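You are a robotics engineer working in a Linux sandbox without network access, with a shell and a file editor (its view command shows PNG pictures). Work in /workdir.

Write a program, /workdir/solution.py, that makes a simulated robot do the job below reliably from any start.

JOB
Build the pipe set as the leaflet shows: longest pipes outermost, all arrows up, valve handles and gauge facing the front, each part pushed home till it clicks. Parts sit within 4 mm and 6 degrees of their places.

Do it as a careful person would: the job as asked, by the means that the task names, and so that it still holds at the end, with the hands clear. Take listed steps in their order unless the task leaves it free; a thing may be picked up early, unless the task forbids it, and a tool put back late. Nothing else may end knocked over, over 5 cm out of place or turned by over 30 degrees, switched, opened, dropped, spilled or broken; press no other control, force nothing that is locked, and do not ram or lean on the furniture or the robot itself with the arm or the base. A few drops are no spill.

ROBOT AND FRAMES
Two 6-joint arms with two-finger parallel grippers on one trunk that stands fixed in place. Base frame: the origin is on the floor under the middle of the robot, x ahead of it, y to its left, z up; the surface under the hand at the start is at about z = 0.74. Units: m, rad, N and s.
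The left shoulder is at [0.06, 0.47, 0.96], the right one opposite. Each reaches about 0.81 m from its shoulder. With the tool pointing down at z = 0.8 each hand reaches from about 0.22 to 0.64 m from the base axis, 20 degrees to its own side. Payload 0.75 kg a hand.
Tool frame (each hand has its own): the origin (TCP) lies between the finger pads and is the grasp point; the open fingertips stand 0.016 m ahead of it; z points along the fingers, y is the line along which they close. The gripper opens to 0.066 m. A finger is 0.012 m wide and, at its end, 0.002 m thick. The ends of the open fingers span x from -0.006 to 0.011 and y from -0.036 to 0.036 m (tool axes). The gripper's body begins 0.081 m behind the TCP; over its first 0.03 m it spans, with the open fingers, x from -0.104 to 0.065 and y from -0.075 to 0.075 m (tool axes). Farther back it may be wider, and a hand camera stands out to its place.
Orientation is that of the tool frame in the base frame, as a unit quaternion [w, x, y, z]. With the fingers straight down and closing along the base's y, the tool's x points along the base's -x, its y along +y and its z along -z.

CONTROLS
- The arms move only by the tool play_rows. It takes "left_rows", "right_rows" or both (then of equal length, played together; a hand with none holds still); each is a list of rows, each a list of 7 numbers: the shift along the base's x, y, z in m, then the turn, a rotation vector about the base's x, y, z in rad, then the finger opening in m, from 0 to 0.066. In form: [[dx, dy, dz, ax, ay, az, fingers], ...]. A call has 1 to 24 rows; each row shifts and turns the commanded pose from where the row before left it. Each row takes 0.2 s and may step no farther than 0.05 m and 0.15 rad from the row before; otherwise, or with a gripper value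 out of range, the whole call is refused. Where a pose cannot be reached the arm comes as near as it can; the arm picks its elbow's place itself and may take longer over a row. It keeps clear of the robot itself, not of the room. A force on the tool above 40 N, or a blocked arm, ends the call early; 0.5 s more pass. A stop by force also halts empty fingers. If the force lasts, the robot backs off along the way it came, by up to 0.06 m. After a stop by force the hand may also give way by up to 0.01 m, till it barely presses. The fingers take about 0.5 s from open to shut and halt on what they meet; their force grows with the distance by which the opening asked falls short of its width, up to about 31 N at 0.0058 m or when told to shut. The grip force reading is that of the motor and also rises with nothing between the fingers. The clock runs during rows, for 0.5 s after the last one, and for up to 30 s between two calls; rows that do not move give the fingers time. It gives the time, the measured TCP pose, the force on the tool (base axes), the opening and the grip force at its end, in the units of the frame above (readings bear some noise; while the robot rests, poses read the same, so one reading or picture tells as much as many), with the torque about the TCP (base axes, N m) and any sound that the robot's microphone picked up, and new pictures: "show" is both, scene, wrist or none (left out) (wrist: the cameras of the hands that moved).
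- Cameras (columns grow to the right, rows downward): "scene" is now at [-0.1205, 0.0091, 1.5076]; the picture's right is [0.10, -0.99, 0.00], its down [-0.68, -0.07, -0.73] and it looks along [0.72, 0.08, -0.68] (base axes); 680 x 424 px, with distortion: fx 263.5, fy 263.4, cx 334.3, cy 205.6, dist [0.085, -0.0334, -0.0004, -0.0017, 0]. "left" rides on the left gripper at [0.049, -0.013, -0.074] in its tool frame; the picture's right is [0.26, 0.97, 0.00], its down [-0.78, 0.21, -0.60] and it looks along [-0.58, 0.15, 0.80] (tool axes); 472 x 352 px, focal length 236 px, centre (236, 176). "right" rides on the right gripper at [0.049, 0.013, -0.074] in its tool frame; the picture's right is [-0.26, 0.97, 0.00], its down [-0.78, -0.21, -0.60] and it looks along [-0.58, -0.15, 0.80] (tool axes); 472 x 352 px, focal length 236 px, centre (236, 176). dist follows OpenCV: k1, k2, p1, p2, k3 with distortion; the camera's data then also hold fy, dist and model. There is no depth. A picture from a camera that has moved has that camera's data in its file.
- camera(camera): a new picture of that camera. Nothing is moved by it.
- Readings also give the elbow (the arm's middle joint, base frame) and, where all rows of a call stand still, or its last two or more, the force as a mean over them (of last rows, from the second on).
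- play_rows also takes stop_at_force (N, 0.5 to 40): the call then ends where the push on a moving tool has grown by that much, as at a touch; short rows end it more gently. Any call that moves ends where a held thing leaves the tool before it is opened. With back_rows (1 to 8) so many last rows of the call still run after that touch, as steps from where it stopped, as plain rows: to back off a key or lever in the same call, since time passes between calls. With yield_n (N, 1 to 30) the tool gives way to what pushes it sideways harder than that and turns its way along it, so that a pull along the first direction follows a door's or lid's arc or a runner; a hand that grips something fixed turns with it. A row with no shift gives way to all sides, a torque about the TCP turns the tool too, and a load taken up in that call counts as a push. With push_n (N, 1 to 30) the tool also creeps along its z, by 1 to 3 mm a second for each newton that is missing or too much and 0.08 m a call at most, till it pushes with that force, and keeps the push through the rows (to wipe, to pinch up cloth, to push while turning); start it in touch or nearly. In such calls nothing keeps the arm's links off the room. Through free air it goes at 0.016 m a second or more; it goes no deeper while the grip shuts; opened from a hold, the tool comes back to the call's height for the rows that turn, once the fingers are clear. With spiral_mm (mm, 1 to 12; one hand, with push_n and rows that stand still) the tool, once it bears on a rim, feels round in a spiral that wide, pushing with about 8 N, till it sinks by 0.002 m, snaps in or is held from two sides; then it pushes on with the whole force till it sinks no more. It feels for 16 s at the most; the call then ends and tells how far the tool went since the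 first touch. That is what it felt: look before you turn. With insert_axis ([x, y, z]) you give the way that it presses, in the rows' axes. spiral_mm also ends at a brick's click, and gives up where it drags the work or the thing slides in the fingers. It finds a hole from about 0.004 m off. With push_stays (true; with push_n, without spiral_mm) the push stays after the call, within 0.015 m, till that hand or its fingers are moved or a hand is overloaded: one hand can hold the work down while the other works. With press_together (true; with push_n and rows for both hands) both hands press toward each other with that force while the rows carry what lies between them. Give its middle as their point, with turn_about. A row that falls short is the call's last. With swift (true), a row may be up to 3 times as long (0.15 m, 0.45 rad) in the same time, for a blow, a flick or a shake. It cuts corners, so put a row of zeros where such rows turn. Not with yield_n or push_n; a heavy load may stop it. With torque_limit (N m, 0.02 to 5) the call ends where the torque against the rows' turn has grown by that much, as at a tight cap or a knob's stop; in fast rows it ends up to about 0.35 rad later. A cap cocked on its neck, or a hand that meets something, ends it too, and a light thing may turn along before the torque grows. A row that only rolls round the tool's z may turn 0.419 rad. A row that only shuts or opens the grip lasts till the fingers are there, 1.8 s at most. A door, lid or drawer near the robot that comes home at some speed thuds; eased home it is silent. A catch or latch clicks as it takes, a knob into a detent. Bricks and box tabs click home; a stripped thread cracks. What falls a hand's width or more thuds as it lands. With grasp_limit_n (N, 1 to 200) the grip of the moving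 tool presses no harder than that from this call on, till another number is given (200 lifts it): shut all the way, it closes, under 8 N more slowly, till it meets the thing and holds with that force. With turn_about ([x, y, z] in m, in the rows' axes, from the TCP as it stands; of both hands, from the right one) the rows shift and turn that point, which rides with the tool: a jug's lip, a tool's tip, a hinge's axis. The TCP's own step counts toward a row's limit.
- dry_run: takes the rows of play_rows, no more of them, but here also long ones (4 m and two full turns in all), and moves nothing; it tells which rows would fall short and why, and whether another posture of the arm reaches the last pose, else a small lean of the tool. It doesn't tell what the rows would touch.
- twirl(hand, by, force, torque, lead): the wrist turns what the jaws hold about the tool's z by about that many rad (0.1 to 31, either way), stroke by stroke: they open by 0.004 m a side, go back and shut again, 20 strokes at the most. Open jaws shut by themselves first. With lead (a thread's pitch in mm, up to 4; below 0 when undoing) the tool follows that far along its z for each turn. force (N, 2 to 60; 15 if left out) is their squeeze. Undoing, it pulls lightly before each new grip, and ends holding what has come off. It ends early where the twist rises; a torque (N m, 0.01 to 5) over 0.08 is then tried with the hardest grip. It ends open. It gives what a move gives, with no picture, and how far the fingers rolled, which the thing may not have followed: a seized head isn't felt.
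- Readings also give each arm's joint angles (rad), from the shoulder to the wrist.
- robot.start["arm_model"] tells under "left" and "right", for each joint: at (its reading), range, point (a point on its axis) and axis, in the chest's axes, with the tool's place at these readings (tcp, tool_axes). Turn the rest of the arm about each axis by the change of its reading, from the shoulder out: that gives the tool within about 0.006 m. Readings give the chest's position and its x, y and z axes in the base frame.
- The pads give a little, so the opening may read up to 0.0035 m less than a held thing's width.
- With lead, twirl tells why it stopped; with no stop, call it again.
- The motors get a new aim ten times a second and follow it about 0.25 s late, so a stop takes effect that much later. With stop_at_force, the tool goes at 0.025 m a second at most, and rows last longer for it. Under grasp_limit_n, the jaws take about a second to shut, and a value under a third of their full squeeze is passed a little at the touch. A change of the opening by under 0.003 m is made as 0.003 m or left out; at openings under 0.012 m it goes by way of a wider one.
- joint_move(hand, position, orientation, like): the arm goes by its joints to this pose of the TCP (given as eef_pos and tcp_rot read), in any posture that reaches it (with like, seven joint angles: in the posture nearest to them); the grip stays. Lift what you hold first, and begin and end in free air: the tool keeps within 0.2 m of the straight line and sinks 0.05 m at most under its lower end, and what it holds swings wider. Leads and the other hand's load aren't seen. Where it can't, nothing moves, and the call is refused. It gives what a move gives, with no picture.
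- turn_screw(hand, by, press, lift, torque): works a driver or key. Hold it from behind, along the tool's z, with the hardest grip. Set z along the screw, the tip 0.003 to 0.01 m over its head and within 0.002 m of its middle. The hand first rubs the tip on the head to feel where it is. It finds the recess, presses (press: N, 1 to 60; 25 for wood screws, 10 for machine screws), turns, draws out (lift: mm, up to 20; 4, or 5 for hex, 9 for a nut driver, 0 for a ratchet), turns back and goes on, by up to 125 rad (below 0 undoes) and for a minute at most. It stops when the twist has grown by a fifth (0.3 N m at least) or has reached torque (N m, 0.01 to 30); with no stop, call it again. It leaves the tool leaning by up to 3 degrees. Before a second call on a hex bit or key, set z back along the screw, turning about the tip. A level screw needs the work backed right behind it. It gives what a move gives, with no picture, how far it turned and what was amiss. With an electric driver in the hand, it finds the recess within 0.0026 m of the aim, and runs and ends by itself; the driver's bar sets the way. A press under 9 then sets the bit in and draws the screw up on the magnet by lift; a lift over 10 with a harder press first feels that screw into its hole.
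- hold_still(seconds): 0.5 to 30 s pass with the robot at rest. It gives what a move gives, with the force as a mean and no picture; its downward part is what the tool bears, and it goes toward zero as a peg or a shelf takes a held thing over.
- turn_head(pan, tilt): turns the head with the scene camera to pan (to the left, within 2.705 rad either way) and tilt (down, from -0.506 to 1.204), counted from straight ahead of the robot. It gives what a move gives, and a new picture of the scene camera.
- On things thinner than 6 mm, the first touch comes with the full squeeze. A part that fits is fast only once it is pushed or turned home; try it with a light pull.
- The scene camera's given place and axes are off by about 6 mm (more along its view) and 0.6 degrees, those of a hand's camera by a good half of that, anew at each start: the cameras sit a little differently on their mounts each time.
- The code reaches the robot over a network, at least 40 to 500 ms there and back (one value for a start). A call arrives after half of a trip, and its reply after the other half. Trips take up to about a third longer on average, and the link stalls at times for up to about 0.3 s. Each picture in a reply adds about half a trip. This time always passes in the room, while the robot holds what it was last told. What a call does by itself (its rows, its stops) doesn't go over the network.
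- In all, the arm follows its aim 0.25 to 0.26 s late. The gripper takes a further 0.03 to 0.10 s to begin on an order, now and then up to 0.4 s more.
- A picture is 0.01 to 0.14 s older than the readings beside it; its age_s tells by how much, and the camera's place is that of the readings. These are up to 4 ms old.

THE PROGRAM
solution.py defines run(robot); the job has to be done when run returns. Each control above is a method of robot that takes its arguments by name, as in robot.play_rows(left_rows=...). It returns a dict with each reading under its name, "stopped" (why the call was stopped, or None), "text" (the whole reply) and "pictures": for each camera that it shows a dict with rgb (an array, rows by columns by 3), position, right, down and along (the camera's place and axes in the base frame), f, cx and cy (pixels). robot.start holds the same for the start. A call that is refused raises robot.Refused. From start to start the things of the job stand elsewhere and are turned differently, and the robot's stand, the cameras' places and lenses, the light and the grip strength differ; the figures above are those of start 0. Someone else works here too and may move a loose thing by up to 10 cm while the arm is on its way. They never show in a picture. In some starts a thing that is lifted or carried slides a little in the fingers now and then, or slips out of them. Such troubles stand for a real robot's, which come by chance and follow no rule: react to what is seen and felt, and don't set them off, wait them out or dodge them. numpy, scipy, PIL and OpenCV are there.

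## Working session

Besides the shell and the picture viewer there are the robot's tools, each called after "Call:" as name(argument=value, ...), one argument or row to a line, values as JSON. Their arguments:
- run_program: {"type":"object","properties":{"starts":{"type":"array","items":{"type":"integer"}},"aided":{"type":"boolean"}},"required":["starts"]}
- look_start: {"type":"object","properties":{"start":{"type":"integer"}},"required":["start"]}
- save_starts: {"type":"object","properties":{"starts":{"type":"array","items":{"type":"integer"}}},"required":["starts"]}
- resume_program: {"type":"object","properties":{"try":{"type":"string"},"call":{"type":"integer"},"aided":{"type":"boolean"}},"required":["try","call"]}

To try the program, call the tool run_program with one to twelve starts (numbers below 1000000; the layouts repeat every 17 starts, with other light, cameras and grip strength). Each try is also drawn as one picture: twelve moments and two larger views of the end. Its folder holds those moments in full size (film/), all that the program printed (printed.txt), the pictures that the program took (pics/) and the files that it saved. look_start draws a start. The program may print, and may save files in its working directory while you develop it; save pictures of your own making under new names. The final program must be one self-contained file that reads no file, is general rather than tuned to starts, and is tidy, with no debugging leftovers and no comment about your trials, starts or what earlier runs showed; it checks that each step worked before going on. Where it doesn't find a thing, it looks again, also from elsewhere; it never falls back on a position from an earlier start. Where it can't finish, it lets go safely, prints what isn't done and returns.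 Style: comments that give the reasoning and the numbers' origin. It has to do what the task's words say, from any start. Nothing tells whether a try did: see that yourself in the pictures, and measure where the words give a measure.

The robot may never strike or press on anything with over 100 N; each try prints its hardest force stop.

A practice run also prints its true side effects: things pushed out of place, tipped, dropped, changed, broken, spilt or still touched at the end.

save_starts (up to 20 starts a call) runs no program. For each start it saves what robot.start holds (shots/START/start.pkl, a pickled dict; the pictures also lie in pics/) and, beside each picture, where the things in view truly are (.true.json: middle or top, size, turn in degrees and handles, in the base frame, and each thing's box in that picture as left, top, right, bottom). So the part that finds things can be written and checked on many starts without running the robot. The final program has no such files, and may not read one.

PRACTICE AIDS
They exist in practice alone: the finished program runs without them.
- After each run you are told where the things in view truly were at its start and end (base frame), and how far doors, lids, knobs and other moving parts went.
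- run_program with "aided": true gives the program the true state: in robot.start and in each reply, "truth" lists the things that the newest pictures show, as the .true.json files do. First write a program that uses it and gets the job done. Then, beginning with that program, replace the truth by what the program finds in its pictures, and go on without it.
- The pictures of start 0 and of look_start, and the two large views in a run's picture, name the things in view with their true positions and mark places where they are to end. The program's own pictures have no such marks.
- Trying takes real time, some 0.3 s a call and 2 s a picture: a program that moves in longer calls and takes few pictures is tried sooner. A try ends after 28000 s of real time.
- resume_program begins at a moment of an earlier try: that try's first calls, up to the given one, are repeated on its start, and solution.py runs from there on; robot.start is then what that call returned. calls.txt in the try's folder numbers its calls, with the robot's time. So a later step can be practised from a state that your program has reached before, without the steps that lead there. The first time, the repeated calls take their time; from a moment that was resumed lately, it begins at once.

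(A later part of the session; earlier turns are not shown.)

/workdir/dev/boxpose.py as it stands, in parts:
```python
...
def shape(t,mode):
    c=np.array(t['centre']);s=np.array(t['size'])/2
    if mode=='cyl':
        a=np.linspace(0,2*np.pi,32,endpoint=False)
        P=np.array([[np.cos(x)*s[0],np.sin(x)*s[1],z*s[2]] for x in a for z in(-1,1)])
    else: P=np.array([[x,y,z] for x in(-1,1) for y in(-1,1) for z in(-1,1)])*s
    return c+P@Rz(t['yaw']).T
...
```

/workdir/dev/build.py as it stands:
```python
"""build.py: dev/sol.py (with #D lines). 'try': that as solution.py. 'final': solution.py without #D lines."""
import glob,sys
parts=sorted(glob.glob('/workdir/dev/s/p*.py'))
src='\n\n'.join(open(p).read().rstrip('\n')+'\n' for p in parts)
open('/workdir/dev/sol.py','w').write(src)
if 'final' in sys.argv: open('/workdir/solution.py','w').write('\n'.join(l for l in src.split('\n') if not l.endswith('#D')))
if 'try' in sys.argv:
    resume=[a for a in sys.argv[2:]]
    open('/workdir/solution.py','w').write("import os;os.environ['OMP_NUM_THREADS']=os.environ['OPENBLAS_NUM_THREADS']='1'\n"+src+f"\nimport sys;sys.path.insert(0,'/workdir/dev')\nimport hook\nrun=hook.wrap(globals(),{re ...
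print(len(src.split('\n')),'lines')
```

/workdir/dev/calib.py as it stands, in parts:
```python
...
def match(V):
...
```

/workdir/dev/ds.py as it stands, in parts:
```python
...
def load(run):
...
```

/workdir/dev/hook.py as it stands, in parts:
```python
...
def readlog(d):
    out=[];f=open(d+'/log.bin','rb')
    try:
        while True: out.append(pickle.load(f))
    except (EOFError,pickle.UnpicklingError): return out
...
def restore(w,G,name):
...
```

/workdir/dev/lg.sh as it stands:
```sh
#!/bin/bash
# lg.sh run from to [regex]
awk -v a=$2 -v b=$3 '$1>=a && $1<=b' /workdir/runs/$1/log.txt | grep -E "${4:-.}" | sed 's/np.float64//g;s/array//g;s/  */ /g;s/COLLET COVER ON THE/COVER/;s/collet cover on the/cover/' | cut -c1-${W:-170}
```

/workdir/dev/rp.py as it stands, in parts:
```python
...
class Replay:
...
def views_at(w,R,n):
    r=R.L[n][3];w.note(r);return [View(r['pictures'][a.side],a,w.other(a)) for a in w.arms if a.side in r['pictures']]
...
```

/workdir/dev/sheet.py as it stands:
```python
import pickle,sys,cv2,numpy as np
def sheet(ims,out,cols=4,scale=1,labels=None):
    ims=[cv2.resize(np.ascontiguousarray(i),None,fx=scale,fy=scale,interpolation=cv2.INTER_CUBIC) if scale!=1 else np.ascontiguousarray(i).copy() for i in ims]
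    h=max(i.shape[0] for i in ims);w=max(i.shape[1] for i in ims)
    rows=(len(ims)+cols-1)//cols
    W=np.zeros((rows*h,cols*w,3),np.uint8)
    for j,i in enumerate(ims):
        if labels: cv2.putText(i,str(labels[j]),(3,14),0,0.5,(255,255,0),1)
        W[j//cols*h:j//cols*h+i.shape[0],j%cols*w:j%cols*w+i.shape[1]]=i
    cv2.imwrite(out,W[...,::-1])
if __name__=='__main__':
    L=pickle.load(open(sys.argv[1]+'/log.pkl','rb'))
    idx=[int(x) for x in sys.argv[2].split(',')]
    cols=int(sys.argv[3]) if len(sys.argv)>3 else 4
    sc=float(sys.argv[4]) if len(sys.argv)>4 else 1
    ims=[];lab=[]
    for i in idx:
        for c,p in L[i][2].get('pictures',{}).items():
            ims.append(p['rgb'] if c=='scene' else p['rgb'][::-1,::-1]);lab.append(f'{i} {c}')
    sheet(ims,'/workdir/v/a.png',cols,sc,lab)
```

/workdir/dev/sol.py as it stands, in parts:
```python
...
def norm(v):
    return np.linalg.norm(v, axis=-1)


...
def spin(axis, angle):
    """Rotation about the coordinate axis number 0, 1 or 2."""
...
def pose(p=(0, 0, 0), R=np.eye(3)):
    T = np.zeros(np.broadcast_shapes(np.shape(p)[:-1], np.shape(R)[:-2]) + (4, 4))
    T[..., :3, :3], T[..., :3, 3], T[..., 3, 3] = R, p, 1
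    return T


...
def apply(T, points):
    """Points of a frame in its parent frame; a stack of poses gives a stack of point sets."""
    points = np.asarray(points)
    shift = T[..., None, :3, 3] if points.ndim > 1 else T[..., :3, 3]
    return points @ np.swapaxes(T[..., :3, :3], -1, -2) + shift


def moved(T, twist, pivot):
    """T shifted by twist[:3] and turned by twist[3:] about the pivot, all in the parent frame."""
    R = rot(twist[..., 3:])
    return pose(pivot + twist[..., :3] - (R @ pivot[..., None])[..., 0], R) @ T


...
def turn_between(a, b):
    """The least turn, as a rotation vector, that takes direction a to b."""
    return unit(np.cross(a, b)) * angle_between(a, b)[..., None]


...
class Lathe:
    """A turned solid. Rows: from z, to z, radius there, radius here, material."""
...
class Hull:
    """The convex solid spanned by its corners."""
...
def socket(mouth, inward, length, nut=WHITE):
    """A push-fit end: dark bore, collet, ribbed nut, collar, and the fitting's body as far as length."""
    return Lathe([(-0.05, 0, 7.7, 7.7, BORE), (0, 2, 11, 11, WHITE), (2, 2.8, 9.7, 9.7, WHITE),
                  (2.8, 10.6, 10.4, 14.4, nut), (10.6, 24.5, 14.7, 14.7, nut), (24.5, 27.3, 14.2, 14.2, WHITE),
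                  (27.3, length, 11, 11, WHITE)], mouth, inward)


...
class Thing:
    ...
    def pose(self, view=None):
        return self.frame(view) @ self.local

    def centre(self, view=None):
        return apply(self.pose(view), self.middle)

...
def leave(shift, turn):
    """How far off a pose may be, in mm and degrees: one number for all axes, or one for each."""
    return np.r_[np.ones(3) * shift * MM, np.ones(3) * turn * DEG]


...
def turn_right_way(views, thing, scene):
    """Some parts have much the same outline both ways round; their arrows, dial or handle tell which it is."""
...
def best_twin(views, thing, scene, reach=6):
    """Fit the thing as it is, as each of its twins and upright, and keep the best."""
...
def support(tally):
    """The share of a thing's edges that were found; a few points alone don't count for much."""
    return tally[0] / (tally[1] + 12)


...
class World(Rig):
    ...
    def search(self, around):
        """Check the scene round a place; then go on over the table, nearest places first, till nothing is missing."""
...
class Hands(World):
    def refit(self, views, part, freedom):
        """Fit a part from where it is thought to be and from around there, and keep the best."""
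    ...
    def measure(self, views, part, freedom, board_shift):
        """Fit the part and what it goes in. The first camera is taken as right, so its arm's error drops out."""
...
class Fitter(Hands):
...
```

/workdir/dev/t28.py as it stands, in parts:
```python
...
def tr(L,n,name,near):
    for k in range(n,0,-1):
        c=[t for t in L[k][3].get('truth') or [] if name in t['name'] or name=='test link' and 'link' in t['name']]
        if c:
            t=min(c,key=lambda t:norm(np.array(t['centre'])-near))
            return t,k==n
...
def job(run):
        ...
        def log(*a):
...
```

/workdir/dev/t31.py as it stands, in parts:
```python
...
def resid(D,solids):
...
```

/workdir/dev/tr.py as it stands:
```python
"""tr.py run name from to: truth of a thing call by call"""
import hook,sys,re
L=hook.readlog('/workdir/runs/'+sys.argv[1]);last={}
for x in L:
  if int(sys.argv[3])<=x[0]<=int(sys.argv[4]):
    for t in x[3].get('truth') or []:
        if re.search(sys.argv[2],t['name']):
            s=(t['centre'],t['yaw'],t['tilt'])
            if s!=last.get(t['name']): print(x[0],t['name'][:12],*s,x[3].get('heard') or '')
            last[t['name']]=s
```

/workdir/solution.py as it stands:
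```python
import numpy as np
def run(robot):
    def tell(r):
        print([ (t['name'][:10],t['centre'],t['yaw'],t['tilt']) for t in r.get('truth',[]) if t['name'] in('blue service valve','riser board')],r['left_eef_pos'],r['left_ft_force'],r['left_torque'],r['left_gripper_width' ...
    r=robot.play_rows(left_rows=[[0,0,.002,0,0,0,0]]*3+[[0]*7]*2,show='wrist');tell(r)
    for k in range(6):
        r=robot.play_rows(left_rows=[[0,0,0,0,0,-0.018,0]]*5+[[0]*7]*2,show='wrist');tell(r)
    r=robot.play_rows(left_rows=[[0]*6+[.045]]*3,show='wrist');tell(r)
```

```bash
cd /workdir/dev; ./lg.sh 020_start35 405 450; ls ../runs/020_start35/ck4*; python3 build.py; python3 tr.py 020_start35 'blue service' 400 445
```

```text
 411 1185s support blue service valve [220. 361.] 0.61
 411 1185s way round blue service valve -25.36 FLIPPED
 411 1185s inspect 2 [-1. -0. 0.2] [ 55.3 -13.5 170.7]
 411 1185s BLUE SERVICE VALVE pick right 6.1 pitch 27 at [ 0. 6.8 16.2] q [-0.3 0.3 2.5 0.3 0.9 -2.4]
 413 1193s refit [ 0.1 1. -0.4] [ 0. 0. -0.1] [82. 75. 77. 74. 76. 70. 73.] [140. 178.]
 413 1193s support blue service valve [140. 178.] 0.78
 416 1200s at [-0.6 -0. -0. -0. 0.1 0. ] [-4. -0.1 3.5]
 417 1201s width 27.9 29.4 33.0
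 419 1205s refit [-0.9 0.4 -0.1] [-0. -1.1 -1.1] [73. -2. 33. 36. 23. 71. 72.] [139. 199.]
 419 1205s BLUE SERVICE VALVE take_over left 4.16 pitch 99 at [ 0. 0. 58.] q [-0.5 0.4 2.4 -2. 1.6 2.2]
 422 1216s refit [0.1 0. 0.4] [-0. 0.5 -0.1] [ 66. -32. 62. 25. -3. 57. 58.] [130. 196.]
 425 1226s refit [-2.1 -1.1 -0.6] [-0.5 -0.4 1. ] [ 46. -22. -27. -27. 39. 42. -31.] [123. 231.]
 425 1226s support blue service valve [123. 231.] 0.53
 429 1234s at [-0.7 -0.1 -0.4 -0. -0.1 -0.3] [1.9 0. 3.6]
 430 1236s width 27.7 29.4 32.8
 434 1243s refit [ 0.5 -0.7 1.7] [-1.4 2.4 -3. ] [ 33. -9. 33. 16. -61. -45. -1.] [154. 345.]
 434 1243s BLUE SERVICE VALVE seat left 1.76 pitch 32 at [-0.3 -1.3 59.9] q [-1.1 0.7 1.1 0.6 1.1 -1.2]
 437 1258s watch 0.9
 439 1265s refit [ 0.9 -0.2 -1.1] [-0.6 -0.7 -1.4] [ 49. -32. 38. 20. -24. 30. 41.] [167. 350.]
 439 1265s measure (([ 0.1, -0.2, -0.4, -0.6, -0.3, -1.1]), 0.45) (([ 0.1, 0. , 0.3, -0.1, 0.3, 0. ]), 0.54) (([-0.5, -0.7, 0.2, -0.2, 0. , -0.1]), 0.57)
 439 1265s support board [334. 503.] 0.66
 439 1265s refit [-0. -0. 0.1] [-0.3 0.1 -0.5] [ 53. -37. 57. 39. 39. 38. -19.] [205. 422.]
 439 1265s support blue service valve [205. 422.] 0.48
 439 1265s way round blue service valve 811.91 
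 439 1265s miss [-4.4 2.1 38.6 0.8 0.6 3.1]
 441 1270s measure (([ 0. , -0. , -0.2, -0.1, -0.1, -0.2]), 0.46) (([ 0.1, 0. , 0.2, 0. , 0.1, -0. ]), 0.56) (([ 0.1, 0.2, 0.1, 0.1, -0. , -0. ]), 0.59)
 441 1270s support board [349. 503.] 0.69
 441 1270s miss [-0.7 0.3 30.4 0.3 0.6 0.1]
 442 1272s down 18 [-0.6 0.2 16.3 -0.1 0.3 -0.1] [-0.9 0.1 2.1]
 443 1274s down 5 [-0.5 0.9 4.2 0.2 0.2 -0.2] [ 0.8 -0.1 2.3]
 444 1276s down 0 [-0.5 0.5 0.3 0.4 0.2 -0.1] [ 1.2 -1.3 3.7]
 445 1278s push 13 [ 0.7 0.1 -0.1 0. -0.1 -0.1] [-3.7 6.2 16.4]
 446 1279s push 17 [ 1. -0.5 -0.5 0.1 0.2 0.1] [-4.4 10.1 20. ]
 447 1281s heard snap
 447 1281s push 21 [ 0.6 0.7 -1.3 -0.2 0.2 0. ] [ 7.4 -10.8 20.3]
../runs/020_start35/ck405.pkl
../runs/020_start35/ck419.pkl
../runs/020_start35/ck42.pkl
../runs/020_start35/ck434.pkl
../runs/020_start35/ck451.pkl
../runs/020_start35/ck467.pkl
../runs/020_start35/ck493.pkl
2457 lines
400 blue service [0.215, -0.456, 0.759] -145.0 79 
417 blue service [0.216, -0.455, 0.76] -142.0 78 
418 blue service [0.215, -0.456, 0.794] -142.0 78 
420 blue service [0.399, -0.185, 1.02] -162.0 72 
421 blue service [0.263, 0.114, 0.949] -168.0 73 
423 blue service [0.263, 0.115, 0.949] -168.0 73 
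428 blue service [0.263, 0.116, 0.949] -168.0 73 
430 blue service [0.262, 0.116, 0.949] -168.0 73 
432 blue service [0.261, 0.116, 0.948] -168.0 73 
436 blue service [0.266, 0.052, 0.954] -148.0 18 
437 blue service [0.398, -0.004, 0.92] -61.0 1 
438 blue service [0.398, -0.005, 0.92] -61.0 1 
440 blue service [0.396, -0.009, 0.913] -64.0 1 
441 blue service [0.396, -0.008, 0.912] -64.0 1 
442 blue service [0.396, -0.008, 0.898] -64.0 1 
443 blue service [0.396, -0.008, 0.886] -64.0 1 
444 blue service [0.396, -0.008, 0.882] -64.0 1 
445 blue service [0.396, -0.008, 0.882] -64.0 0 
```

```bash
cd /workdir/dev; python3 t28.py '020_start35' >/dev/null 2>&1; PIC=35:441 S=600 C=2 python3 t28.py '020_start35' && echo ok
```

```text
020_start35 441 [-0.4  1.8 -0.6] tilt est 1.0 true 1 dyaw -26.9
ok
```

View /workdir/v/a.png

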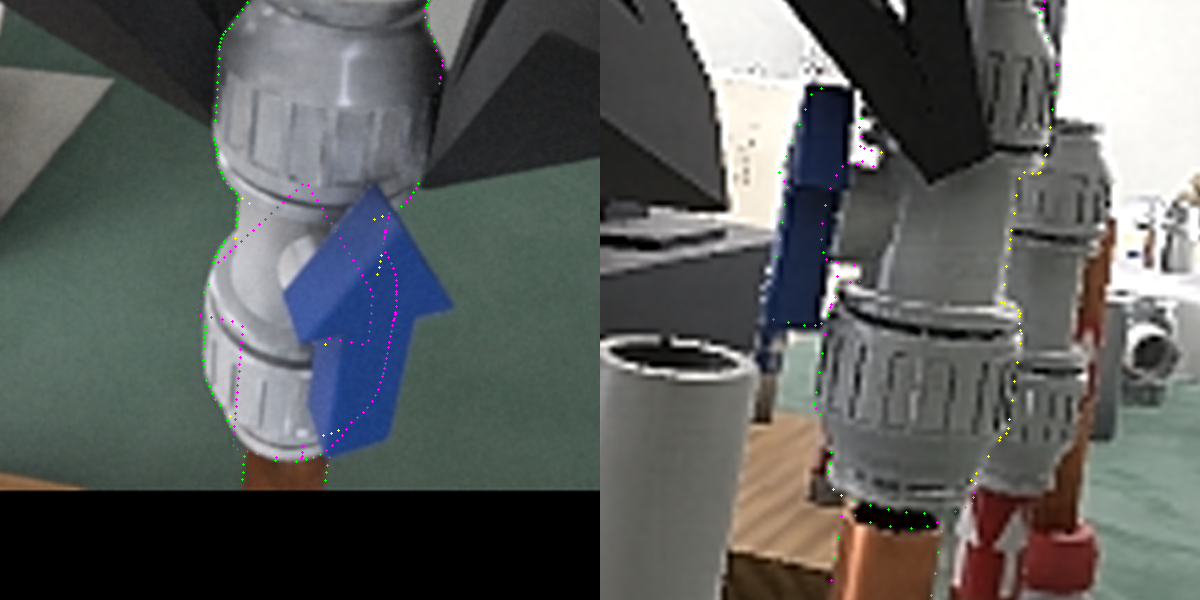

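```bash
cd /workdir/dev; PIC=30:529,39:482,33:464,38:505 S=480 C=4 python3 t28.py '020_*' && echo ok
```

```text
020_start30 529 [-1.4  1.2 -1.1] tilt est 0.7 true 2 dyaw -3.3
020_start33 464 [ 1.1  0.7 -1.1] tilt est 0.3 true 2 dyaw -2.6
020_start38 505 [ 0.6  0.9 -1.2] tilt est 0.1 true 2 dyaw -3.4
020_start39 482 [-1.  -1.3 -1.1] tilt est 2.2 true 4 dyaw -2.9
ok
```

View /workdir/v/a.png

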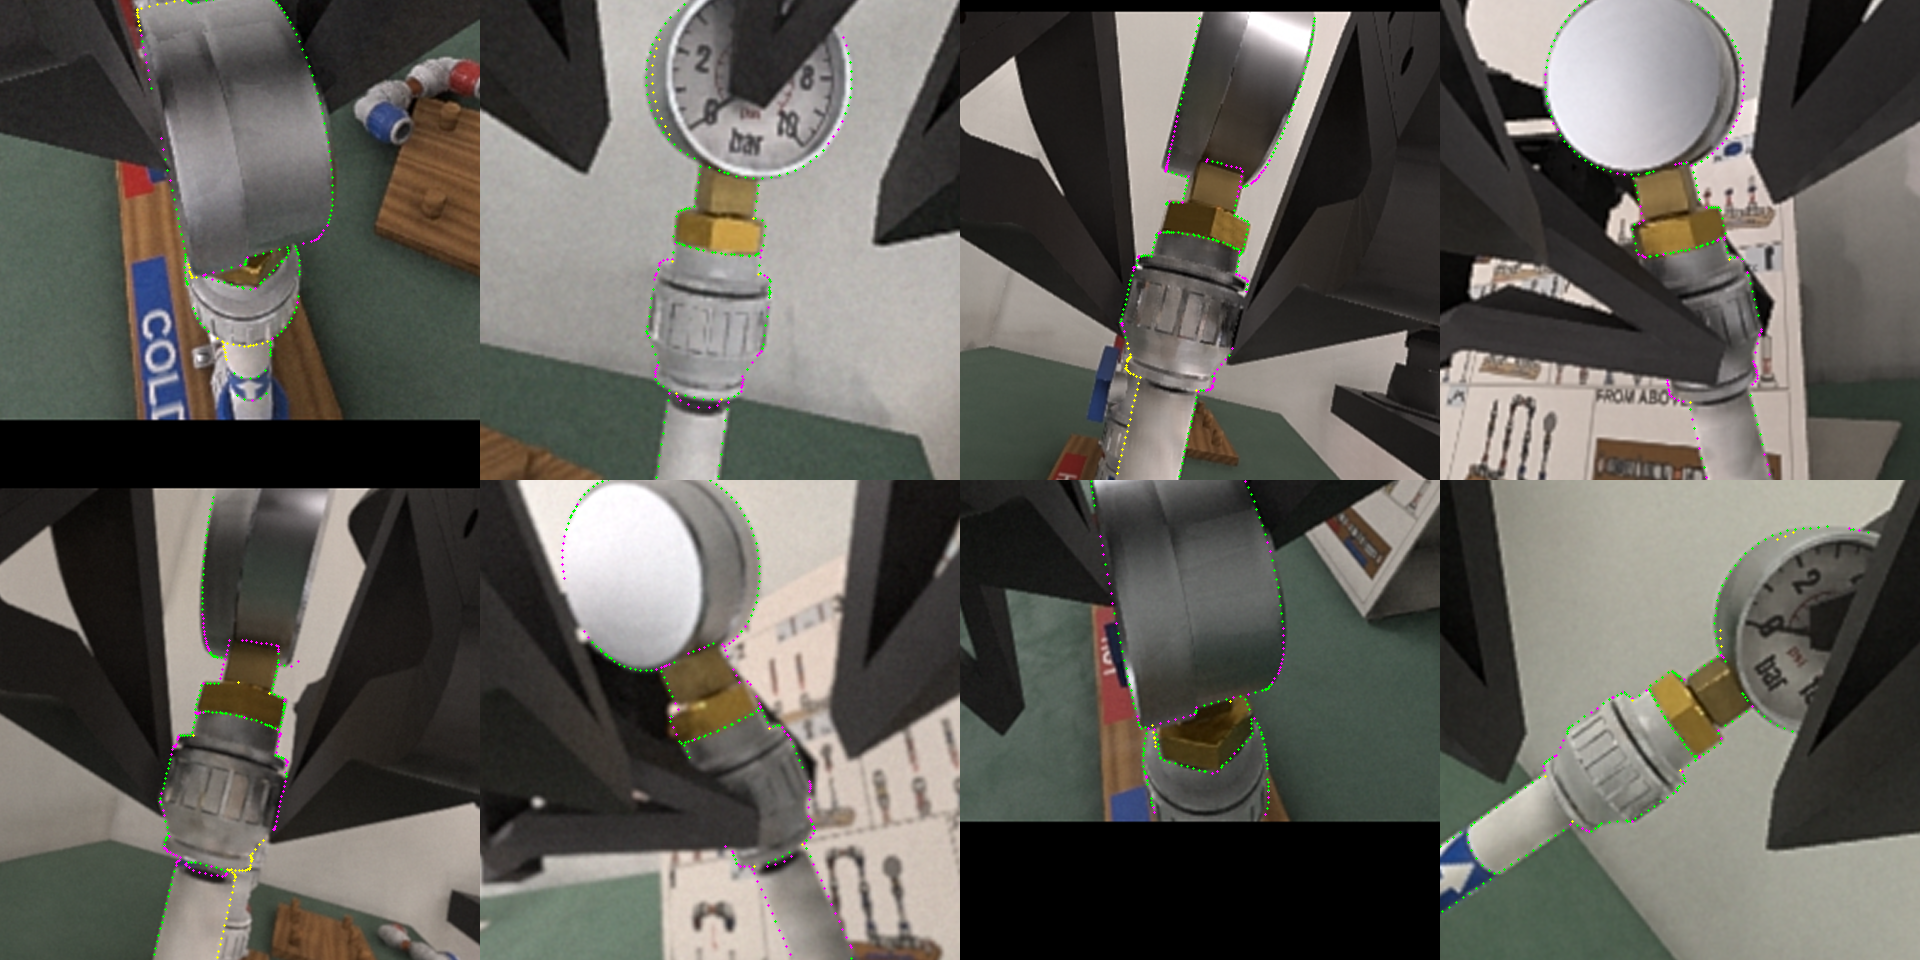

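```bash
cd /workdir/dev; cat t31.py; cat ds.py | head -40; python3 - <<'E'
import json,glob
for f in sorted(glob.glob('/workdir/shots/*/pics/*scene*.true.json')+glob.glob('/workdir/shots/*/*scene*.true.json'))[:3]:
    for t in json.load(open(f)) if isinstance(json.load(open(f)),list) else json.load(open(f)).get('things',[]):
        if 'gauge' in t['name'] or 'service' in t['name']: print(t)
E
```

```text
"""t31.py: tune shape parameters on inspect and line-up views"""
from t28 import *
def gather(i):
    out=[]
    for run in sorted(os.path.basename(p) for p in glob.glob('/workdir/runs/019_*')):
        L=hook.readlog('/workdir/runs/'+run)
        cks=sorted(int(os.path.basename(p)[2:-4]) for p in glob.glob(f'/workdir/runs/{run}/ck*.pkl'))
        R=Replay(L,0,10**6);name=pipe_set()[2][i].name;done=set()
        for l in open(f'/workdir/runs/{run}/log.txt'):
            m=re.match(r'\s*(\d+)\s+\d+s ([A-Z ]+) (pick|seat) ',l)
            if not m or m[2].strip().lower()!=name or m[3] in done: continue
            n=int(m[1]);ck=max(c for c in cks if c<=n);w=Fitter(R);part=w.parts[i];done.add(m[3])
            hook.restore(w,vars(sol),f'/workdir/runs/{run}/ck{ck}.pkl');V=[]
            if part.local is None: continue
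            if m[3]=='pick':
                for k in range(ck+1,n+5):
                    if L[k][3].get('pictures'): V+=views_at(w,R,k)
                V=V[-3:]
                if len(V)<2: continue
                best_twin(V,part,w.scene,8);turn_right_way(V,part,w.scene);free={part:leave(2,3)};sl={v:leave(1,.2) for v in V}
            else:
                k=[k for k in range(n,n+12) if L[k][3].get('pictures')][0];V=views_at(w,R,k);V.sort(key=lambda v:v.arm is not part.parent)
                w.refit(V[:1],part,IN_HAND);w.measure(V,part,IN_HAND,3);w.refit(V,part,IN_HAND);free={part:IN_HAND};sl={v:leave(1,.2)*(v is not V[0]) for v in V}
            t=fit(V,free,w.scene,4,slack=sl)[part]
            if support(t)>.45: out.append((V,part,[t for t in w.scene if norm(t.centre()-part.centre())<t.shape.radius+.15],free,sl))
        del L,R
    return out
def sock(P,mouth,inward,length,nut=WHITE):
    rows=[(-.05,0,7.7,7.7,BORE),(0,P['zc'],P['rc'],P['rc'],WHITE),(P['zc'],2.8,9.7,9.7,WHITE),(2.8,P['z1'],P['r0'],P['r1'],nut),(P['z1'],P['z2'],P['rn'],P['rn'],nut),(P['z2'],P['z3'],P['rk'],P['rk'],WHITE),(P['z3'],length,P['rb'],P['rb'],WHITE)]
    return Lathe(rows,mouth,inward)
S=dict(zc=2,rc=11,z1=11,r0=10.8,r1=14.4,z2=24.5,rn=14.8,z3=27.5,rk=14.1,rb=11.1)
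def check(P): return [sock(P,(0,0,0),Z,P['b0']),sock(P,(0,0,P['len']),-Z,P['len']-P['b1']),rod((0,0,P['b0']),(0,0,P['b1']),P['br'],YELLOW)]
def gauge(P):
    c=P['c'];n=P['n']
    return [sock(P,(0,0,0),Z,P['h0']),Hull([(*p[:2],z) for p in P['hr']*spin(2,np.arange(6)*np.pi/3)[...,0] for z in (P['h0'],P['h1'])],YELLOW),box((-n,n),(-n,n),(P['h1'],54),YELLOW),
      Lathe([(P['y0'],P['y1'],P['R0'],P['R0'],WHITE),(P['y1'],P['y2'],P['R1'],P['R1'],WHITE),(P['y2'],P['y3'],P['R1'],P['R2'],WHITE)],(0,0,c),Y)]
def valve(P,colour=RED):
    head,shaft=[(-P['hw'],P['hz']),(P['hw'],P['hz']),(0,P['tip'])],list(itertools.product((-P['sw'],P['sw']),(P['sz'],P['hz'])))
    return [sock(P,(0,0,0),Z,38),sock(P,(0,0,P['len']),-Z,P['len']-38),rod((0,0,38),(0,P['y1'],38),P['sr'],WHITE),*(Hull([(x,y,z) for x,z in o for y in (P['y0'],P['y1'])],colour) for o in (head,shaft))]
M={10:(check,dict(b0=31,b1=51,br=12.5,len=82)),11:(gauge,dict(h0=33,h1=41,hr=12,n=6,c=77.3,y0=-12.5,y1=-3,y2=10.3,y3=11.5,R0=24.4,R1=23.5,R2=22.3)),8:(valve,dict(hw=9.5,hz=42,tip=56,sw=4.3,sz=20,len=76,y0=-24,y1=-17,sr=8))}
def pip(L,body,tape):
    def f(P):
        n=P['len'];c=(P['z0'],n-P['t0'],n-P['t1'],n);b=6.8 if body==COPPER else 5.3
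        return [Lathe([(a,e,r,r,m) for a,e,r,m in zip(c,c[1:],(P['r'],P['rt'],P['r']),(body,tape,body))]+[(c[0]-.05,n+.05,b,b,BORE)])]
    return f,dict(len=L,z0=0,t0=51,t1=30,r=7.5,rt=7.5)
M.update({0:pip(94,COPPER,RED),1:pip(82,COPPER,BLUE),2:pip(118,COPPER,RED),3:pip(118,WHITE,BLUE),12:pip(82,WHITE,RED),13:pip(94,WHITE,BLUE)})
def cov(P): return [Lathe([(0,P['a'],P['ra'],P['r'],RED),(P['a'],P['h'],P['r'],P['r'],RED),(P['h'],P['H'],P['r'],P['rt'],RED),(-.05,P['H']+.05,P['b'],P['b'],BORE)])]
M[4]=M[6]=cov,dict(a=1,ra=14,h=7.5,H=13,r=14.2,rt=11.2,b=7.9)
def resid(D,solids):
    out=[]
    for V,part,scene,free,sl in D:
        part.shape.solids=solids
        for v in V:
            P,u,n,a,b,o=outline(v,[part],scene,1.5)
            if len(P):
                off,su=edges_near(v,u,n,a,b,3);sh=(su*np.exp(-.5*(off/.8)**2)).sum(1);out.append((sh/(sh+.15))[a!=b])
    return np.concatenate(out).mean()
def tune(i):
    D=gather(i);f,P=M[i];P={**S,**P} if i in(8,10,11) else dict(P);print(i,len(D),'sets',flush=True)
    for it in range(3):
        for V,part,scene,free,sl in D: part.shape.solids=f(P);fit(V,free,scene,4,slack=sl)
        for k in P:
            if k in ('zc','z2') or k in S and i in(8,11) and k not in('rn','rb'): continue
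            d=np.array([-.5,0,.5]);s=[resid(D,f({**P,k:P[k]+x})) for x in d];c=np.polyfit(d,s,2)
            P[k]+=np.clip(-c[1]/2/c[0],-.5,.5) if c[0]<0 else .4*np.sign(c[1])
        print(i,round(resid(D,f(P)),3),{k:round(float(x),1) for k,x in P.items()},flush=True)
if __name__=='__main__': mp.Pool(2).map(tune,[int(x) for x in sys.argv[1:]],1)
"""Development: load a log into Views."""
import sys; sys.path.insert(0,'/workdir/dev')
import pickle, numpy as np, cv2
import os,types
if os.environ.get('OWN'):
    sol=types.ModuleType('sol');sys.modules['sol']=sol
    exec(open(f'/workdir/runs/{sys.argv[1]}/solution.py').read().split("\nimport sys;sys.path")[0],vars(sol))
import sol
from sol import *
from sheet import sheet
np.set_printoptions(precision=3,suppress=True,linewidth=200)
class Fake:
    class Refused(Exception): pass
    def __init__(s,start): s.start=start
def load(run):
    L=pickle.load(open(f'/workdir/runs/{run}/log.pkl','rb'))
    rig=Rig(Fake(L[0][2]));V=[];truth={}
    for n,k,r in L:
        if 'left_eef_pos' in r: rig.note(r)
        for c,p in (r.get('pictures') or {}).items():
            if c!='scene' and n!='start':
                a=rig.arms[c=='right'];v=View(p,a,rig.other(a));v.truth=r.get('truth');V.append(v)
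    return rig,V,L
RUNS={k:('013' if k<2 else '014' if k<10 else '015')+f'_start{k}' for k in range(17)}
def showerr(rig):
    for a in rig.arms: print('  ',a.side[0],'dq',np.degrees(a.errors[:6]),'mount',a.errors[6:9]*1000,np.degrees(a.errors[9:]))
def sifted(k):
    rig,V,L=load(RUNS[k]);E,H=pickle.load(open(f'/workdir/dev/cache/sift{k}.pkl','rb'))
    for a,e in zip(rig.arms,E): a.errors=e
    for v in V: v.place()
    return rig,V,H
def truths(V):
    tr={}
    for v in V:
        for t in v.truth or []: tr[t['name']+str(t['centre'])]=t
    return list(tr.values())
def overlay(v,scene,wanted=None,scale=2,box=None,gap=2,flip=True):
    P,u,n,a,b,o=outline(v,wanted or scene,scene,gap)
    im=cv2.resize(v.rgb,None,fx=scale,fy=scale,interpolation=cv2.INTER_CUBIC)
    for x in (u+.5)*scale-.5: im[int(round(x[1])),int(round(x[0]))]=(255,0,255);im[int(round(x[1])),int(round(x[0]))+1]=(255,0,255)
{'name': 'red service valve', 'centre': [0.51, -0.298, 0.79], 'size': [0.03, 0.039, 0.076], 'yaw': -82.0, 'tilt': 0, 'foot_top_z': [0.752, 0.828], 'box': [436, 228, 450, 247]}
{'name': 'blue service valve', 'centre': [0.53, -0.432, 0.79], 'size': [0.03, 0.039, 0.076], 'yaw': -82.0, 'tilt': 0, 'foot_top_z': [0.752, 0.828], 'box': [475, 227, 491, 246]}
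{'name': 'push-on gauge', 'centre': [0.619, -0.429, 0.803], 'size': [0.049, 0.03, 0.102], 'yaw': -82.0, 'tilt': 0, 'foot_top_z': [0.752, 0.854], 'box': [468, 209, 488, 228]}
{'name': 'red service valve', 'centre': [0.274, -0.243, 0.759], 'size': [0.03, 0.039, 0.076], 'yaw': 66.0, 'tilt': 73, 'foot_top_z': [0.726, 0.793], 'box': [427, 272, 456, 303]}
{'name': 'blue service valve', 'centre': [0.216, -0.456, 0.759], 'size': [0.03, 0.039, 0.076], 'yaw': -145.0, 'tilt': 79, 'foot_top_z': [0.729, 0.79], 'box': [526, 299, 559, 314]}
{'name': 'push-on gauge', 'centre': [0.332, -0.439, 0.803], 'size': [0.049, 0.03, 0.102], 'yaw': -96.0, 'tilt': 0, 'foot_top_z': [0.752, 0.854], 'box': [511, 241, 543, 272]}
{'name': 'red service valve', 'centre': [0.472, -0.271, 0.79], 'size': [0.03, 0.039, 0.076], 'yaw': -99.0, 'tilt': 0, 'foot_top_z': [0.752, 0.828], 'box': [428, 141, 444, 162]}
{'name': 'blue service valve', 'centre': [0.451, -0.405, 0.79], 'size': [0.03, 0.039, 0.076], 'yaw': -99.0, 'tilt': 0, 'foot_top_z': [0.752, 0.828], 'box': [472, 149, 491, 171]}
{'name': 'push-on gauge', 'centre': [0.537, -0.429, 0.803], 'size': [0.049, 0.03, 0.102], 'yaw': -99.0, 'tilt': 0, 'foot_top_z': [0.752, 0.854], 'box': [476, 125, 501, 152]}
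```

```bash
cd /workdir/dev; ONLY=gauge Q=1 python3 t28.py '020_*,019_*' && python3 - <<'E'
import pickle,numpy as np,re
np.set_printoptions(precision=1,suppress=True)
for r in pickle.load(open('/workdir/dev/cache/t28.pkl','rb')):
    info=[l for l in open(f'/workdir/runs/{r[0]}/log.txt') if 'GAUGE' in l and 'seat' in l and int(l.split()[0])>=r[1]][0]
    print(r[0][-2:],r[1],r[4],re.search(r'seat (.*) q',info)[1],[(x[0],round(float(x[3]),1)) for x in r[5]])
E
```

```text
11 push-on gauge          n 19 lat med 1.4 max 2.4 >2: 1  z -0.3±0.7 tilt -1.2±0.9 yaw -1.7±1.2 max 3.4
ALL lat rms 1.46 tilt rms 1.34
19 448 2 right 0.4 pitch 15 at [ 0.2 -1.  83.5] [(451, -2.1), (453, -2.2)]
20 560 2 right 0.44 pitch 16 at [ 0.7 -1.6 70.6] [(563, -3.0), (565, -2.5)]
24 553 2 right 0.35 pitch 46 at [ 0.2  1.6 17.2] [(556, 2.0), (558, 2.1), (560, 1.5)]
24 566 2 right 0.52 pitch 47 at [ 0.7  1.2 17.2] [(578, -0.5), (580, 0.2), (582, 0.1), (584, 0.1), (586, -0.2)]
24 632 2 right 1.32 pitch 89 at [-2.5 -5.8 18. ] [(636, -0.0), (638, -0.2)]
25 552 2 right 0.4 pitch 16 at [ 1.9 -1.1 83.6] [(555, -2.3), (557, -2.4)]
26 790 2 left 1.4 pitch -60 at [-4.6 11.2 44.5] [(795, -1.7), (797, -1.9)]
27 404 2 right 0.42 pitch 15 at [ 0.1 -1.4 67.8] [(407, -2.6), (409, -2.7)]
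28 424 2 left 1.21 pitch 90 at [-4.4 -5.5 17.8] [(430, -2.4), (432, -2.2), (434, -1.8), (436, -2.2), (438, -1.9)]
29 568 2 right 0.52 pitch 18 at [ 4.4 -1.4 74.2] [(571, -1.4), (573, -1.6), (575, -0.8), (577, -0.9), (579, -0.7)]
30 520 2 right 0.41 pitch 14 at [-1.4 -1.4 82.3] [(523, -2.7), (525, -3.1), (527, -3.0), (529, -3.3)]
31 440 2 right 0.39 pitch 16 at [-0.1 -0.4 83.9] [(445, -0.2), (447, -0.9), (449, -0.1), (451, -0.1), (453, -1.3)]
33 458 2 left 0.45 pitch 58 at [-0.3  0.4 17.5] [(462, -2.7), (464, -2.6)]
34 425 2 right 0.57 pitch 15 at [ 0.3 -1.9 68.8] [(428, -1.3), (430, -1.8)]
35 508 2 right 0.39 pitch 15 at [ 0.9 -0.2 84.5] [(513, -1.1), (515, -0.7)]
37 593 2 right 0.38 pitch 20 at [ 4.7 -0.1 80. ] [(597, -1.7), (599, -1.5)]
38 494 2 left 0.55 pitch 59 at [ 1.7  0.6 18.9] [(499, 1.1), (501, -0.1), (503, -2.6), (505, -3.4)]
39 471 2 right 1.86 pitch 29 at [-1.5 -1.2 83.8] [(474, -3.2), (476, -3.5), (478, -3.2), (480, -3.3), (482, -2.9)]
40 465 2 right 0.4 pitch 15 at [-0.2 -0.7 84.6] [(469, -2.3), (471, -2.8), (473, -3.0), (475, -1.9), (477, -1.7)]
```

```bash
cd /workdir/dev; cat > t37.py <<'E'
"""in-hand squareness of the gauge at line-up"""
import t28
from t28 import *
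os.environ['ONLY']='gauge'
lu=Fitter.line_up
def line_up(w,arms,part):
    try: lu(w,arms,part)
    finally:
        y=part.local[:3,1];y=y*np.sign(y[1]);print('   in hand',arms[0].side,'about tool z %.1f about tool x %.1f'%(-y[0]/DEG,y[2]/DEG),'tool z.Z %.2f'%arms[0].T[2,2],'dial y',part.local[1,1].round(1),'off',(apply(part.local,[0,-.0005,.077])/MM).round(1))
Fitter.line_up=line_up
for run in sorted(os.path.basename(p) for g in sys.argv[1].split(',') for p in glob.glob('/workdir/runs/'+g)):
    for r in job(run): print(r[0][-2:],[round(float(x[3]),1) for x in r[5]])
E
python3 t37.py '020_*,019_*'
```

```text
   in hand right about tool z 1.8 about tool x -0.3 tool z.Z -0.97 dial y -1.0 off [ 5.6 -0.7  8.1]
19 [-2.1, -2.2]
   in hand right about tool z 0.6 about tool x 0.3 tool z.Z -0.96 dial y -1.0 off [ 0.1 -1.8 -2.9]
20 [-3.0, -2.5]
   in hand right about tool z 36.2 about tool x 35.8 tool z.Z -0.67 dial y 0.5 off [-37.7  -0.1 -39.1]
   in hand right about tool z 34.5 about tool x 38.1 tool z.Z -0.58 dial y 0.4 off [-44.5   1.5 -43.5]
   in hand right about tool z 0.3 about tool x 55.7 tool z.Z -0.02 dial y 0.2 off [-56.2   0.   10. ]
24 [2.0, 2.1, 1.5]
24 [-0.5, 0.2, 0.1, 0.1, -0.2]
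24 [-0.0, -0.2]
   in hand right about tool z 0.4 about tool x 0.3 tool z.Z -0.96 dial y -1.0 off [ 4.  -0.9  8.6]
25 [-2.3, -2.4]
   in hand left about tool z -25.5 about tool x 48.3 tool z.Z -0.45 dial y -0.3 off [40.   0.  -9.7]
26 [-1.7, -1.9]
   in hand right about tool z 2.2 about tool x 2.1 tool z.Z -0.97 dial y -1.0 off [ 2.1 -0.5 -7.4]
27 [-2.6, -2.7]
   in hand left about tool z 0.6 about tool x 50.8 tool z.Z 0.03 dial y 0.5 off [-55.9  -0.6  10.6]
28 [-2.4, -2.2, -1.8, -2.2, -1.9]
   in hand right about tool z 0.5 about tool x 0.9 tool z.Z -0.96 dial y -1.0 off [-0.3 -1.1  0.1]
29 [-1.4, -1.6, -0.8, -0.9, -0.7]
   in hand right about tool z 1.6 about tool x 1.1 tool z.Z -0.97 dial y -1.0 off [ 5.7 -0.9  8.8]
30 [-2.7, -3.1, -3.0, -3.3]
   in hand right about tool z 1.3 about tool x 2.7 tool z.Z -0.96 dial y -1.0 off [ 5.3 -0.2 10.4]
31 [-0.2, -0.9, -0.1, -0.1, -1.3]
   in hand left about tool z -7.6 about tool x -12.1 tool z.Z -0.51 dial y -1.0 off [-48.2   0.5 -26.5]
33 [-2.7, -2.6]
   in hand right about tool z 0.4 about tool x 0.1 tool z.Z -0.97 dial y -1.0 off [ 0.8 -1.4 -3.9]
34 [-1.3, -1.8]
   in hand right about tool z 1.3 about tool x 2.1 tool z.Z -0.97 dial y -1.0 off [ 4.2 -0.4 11.3]
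35 [-1.1, -0.7]
   in hand right about tool z 2.9 about tool x 0.4 tool z.Z -0.96 dial y -1.0 off [ 8.5 -0.7 22.2]
37 [-1.7, -1.5]
   in hand left about tool z 1.6 about tool x 1.4 tool z.Z -0.51 dial y -1.0 off [-47.8   0.1 -24.1]
38 [1.1, -0.1, -2.6, -3.4]
   in hand right about tool z 1.9 about tool x 1.1 tool z.Z -0.86 dial y -1.0 off [ 7.4 -0.9  9.7]
39 [-3.2, -3.5, -3.2, -3.3, -2.9]
   in hand right about tool z 1.3 about tool x -0.0 tool z.Z -0.97 dial y -1.0 off [ 5.2 -0.1 11.5]
40 [-2.3, -2.8, -3.0, -1.9, -1.7]
```

```bash
cd /workdir/dev; cat > t38.py <<'E'
"""tune the gauge with its yaw held at the truth"""
from t31 import *
import t28
def gather(run):
    out=[];i=11
    L=hook.readlog('/workdir/runs/'+run)
    cks=sorted(int(os.path.basename(p)[2:-4]) for p in glob.glob(f'/workdir/runs/{run}/ck*.pkl'))
    R=Replay(L,0,10**6);done=set()
    for l in open(f'/workdir/runs/{run}/log.txt'):
        m=re.match(r'\s*(\d+)\s+\d+s (GAUGE) +(pick|seat) ',l)
        if not m or m[3] in done: continue
        n=int(m[1]);ck=max(c for c in cks if c<=n);w=Fitter(R);part=w.parts[i];done.add(m[3])
        hook.restore(w,vars(sol),f'/workdir/runs/{run}/ck{ck}.pkl');V=[]
        if part.local is None: continue
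        if m[3]=='pick':
            for k in range(ck+1,n+5):
                if L[k][3].get('pictures'): V+=views_at(w,R,k);last=k
            V=V[-3:]
            if len(V)<2: continue
            t=tr(L,last,'push-on gauge',part.centre())[0]
            if t['tilt']>1: continue
            best_twin(V,part,w.scene,8);turn_right_way(V,part,w.scene);sl={v:leave(1,.2) for v in V}
            fit(V,{part:leave(2,3)},w.scene,4,slack=sl)
            T=part.pose();d=(t['yaw']*DEG-np.arctan2(T[1,0],T[0,0])+np.pi)%(2*np.pi)-np.pi;print(run,'standing',round(-d/DEG,1))
            part.local=part.local@pose(R=spin(2,d));free={part:leave(2,[1,1,0])}
        else:
            k=[k for k in range(n,n+12) if L[k][3].get('pictures')][0];V=views_at(w,R,k);V.sort(key=lambda v:v.arm is not part.parent)
            w.refit(V[:1],part,IN_HAND);w.measure(V,part,IN_HAND,3);w.refit(V,part,IN_HAND);sl={v:leave(1,.2)*(v is not V[0]) for v in V}
            T=part.pose();B=w.board.pose();t=tr(L,k,'push-on gauge',part.centre())[0];b=tr(L,k,'riser board',0)[0]
            d=((t['yaw']-b['yaw'])*DEG-np.arctan2(T[1,0],T[0,0])+np.arctan2(B[1,0],B[0,0])+np.pi)%(2*np.pi)-np.pi;print(run,'held',round(-d/DEG,1))
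            if abs(part.local[1,1])>.99 and apply(part.local,[0,0,.077])[:3]@apply(part.local,[0,0,.077])[:3]<.03**2:
                y=part.local[:3,1];part.local=moved(part.local,np.r_[0,0,0,turn_between(y,np.sign(y[1])*Y)],apply(part.local,[0,0,.077]));free={part:leave([2,1,2],[0,3,0])}
            else: continue
        t=fit(V,free,w.scene,4,slack=sl)[part]
        if support(t)>.4: out.append((V,part,[t for t in w.scene if norm(t.centre()-part.centre())<t.shape.radius+.15],free,sl))
    return out
def gauge(P):
    c=P['c'];n=P['n']
    return [socket((0,0,0),Z,P['h0']),Hull([(*p[:2],z) for p in P['hr']*spin(2,np.arange(6)*np.pi/3)[...,0] for z in (P['h0'],P['h1'])],YELLOW),box((-n,n),(-n,n),(P['h1'],54),YELLOW),
      Lathe([(P['y0'],P['y0']+1.5,P['Rf'],P['R0'],WHITE),(P['y0']+1.5,P['y1'],P['R0'],P['R0'],WHITE),(P['y1'],P['y3']-P['ch'],P['R1'],P['R1'],WHITE),(P['y3']-P['ch'],P['y3'],P['R1'],P['R2'],WHITE)],(0,0,c),Y)]
D=sum((gather(os.path.basename(p)) for p in sorted(glob.glob('/workdir/runs/019_*')+glob.glob('/workdir/runs/020_*'))),[]);print(len(D))
P=dict(h0=34,h1=41.4,hr=12,n=6.1,c=77.1,y0=-12.5,y1=-3.4,ch=1.8,y3=11.4,R0=24.5,R1=23.6,R2=22.1,Rf=24.4)
def score(P): return resid(D,gauge(P))
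for it in range(5):
    for V,part,scene,free,sl in D: part.shape.solids=gauge(P);fit(V,free,scene,4,slack=sl)
    for k in P:
        d=np.array([-.4,0,.4]);s=[score({**P,k:P[k]+x}) for x in d];c=np.polyfit(d,s,2)
        P[k]+=np.clip(-c[1]/2/c[0],-.5,.5) if c[0]<0 else .4*np.sign(c[1])
    print(round(score(P),3),{k:round(float(x),1) for k,x in P.items()},flush=True)
E
timeout 570 python3 t38.py 2>&1 | tr '\n' ';' | sed 's/0[12][09]_start//g'
```

```text
19 standing -0.2;19 held -3.4;20 standing -1.3;20 held -2.6;24 standing 0.6;24 held -1.2;25 standing -1.7;25 held -2.8;26 held 1.4;27 standing -1.4;27 held -3.3;28 held -1.1;29 held -1.9;30 standing -0.5;30 held -3.1;31 standing -0.0;31 held -0.9;33 standing 2.6;33 held -8.2;34 standing -0.7;34 held -2.6;35 standing -0.2;35 held -0.8;37 standing -1.7;37 held -1.5;38 standing 0.9;38 held -0.4;39 standing -2.2;39 held -2.2;40 standing -1.5;40 held -2.1;26;0.647 {'h0': 34.2, 'h1': 41.2, 'hr': 12.1, 'n': 6.1, 'c': 77.1, 'y0': -12.6, 'y1': -3.6, 'ch': 1.3, 'y3': 11.2, 'R0': 24.7, 'R1': 23.5, 'R2': 22.1, 'Rf': 24.2};0.651 {'h0': 34.3, 'h1': 41.2, 'hr': 12.1, 'n': 6.1, 'c': 77.0, 'y0': -12.7, 'y1': -3.9, 'ch': 1.3, 'y3': 11.2, 'R0': 24.7, 'R1': 23.5, 'R2': 22.1, 'Rf': 24.0};0.654 {'h0': 34.3, 'h1': 41.3, 'hr': 12.1, 'n': 6.1, 'c': 77.0, 'y0': -12.8, 'y1': -3.9, 'ch': 1.3, 'y3': 11.1, 'R0': 24.6, 'R1': 23.5, 'R2': 22.1, 'Rf': 23.9};0.655 {'h0': 34.3, 'h1': 41.3, 'hr': 12.1, 'n': 6.1, 'c': 77.0, 'y0': -12.9, 'y1': -3.9, 'ch': 1.3, 'y3': 11.0, 'R0': 24.6, 'R1': 23.5, 'R2': 22.0, 'Rf': 23.8};0.658 {'h0': 34.2, 'h1': 41.1, 'hr': 12.1, 'n': 6.1, 'c': 76.9, 'y0': -13.0, 'y1': -4.0, 'ch': 1.3, 'y3': 11.0, 'R0': 24.6, 'R1': 23.5, 'R2': 22.0, 'Rf': 23.7};
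```

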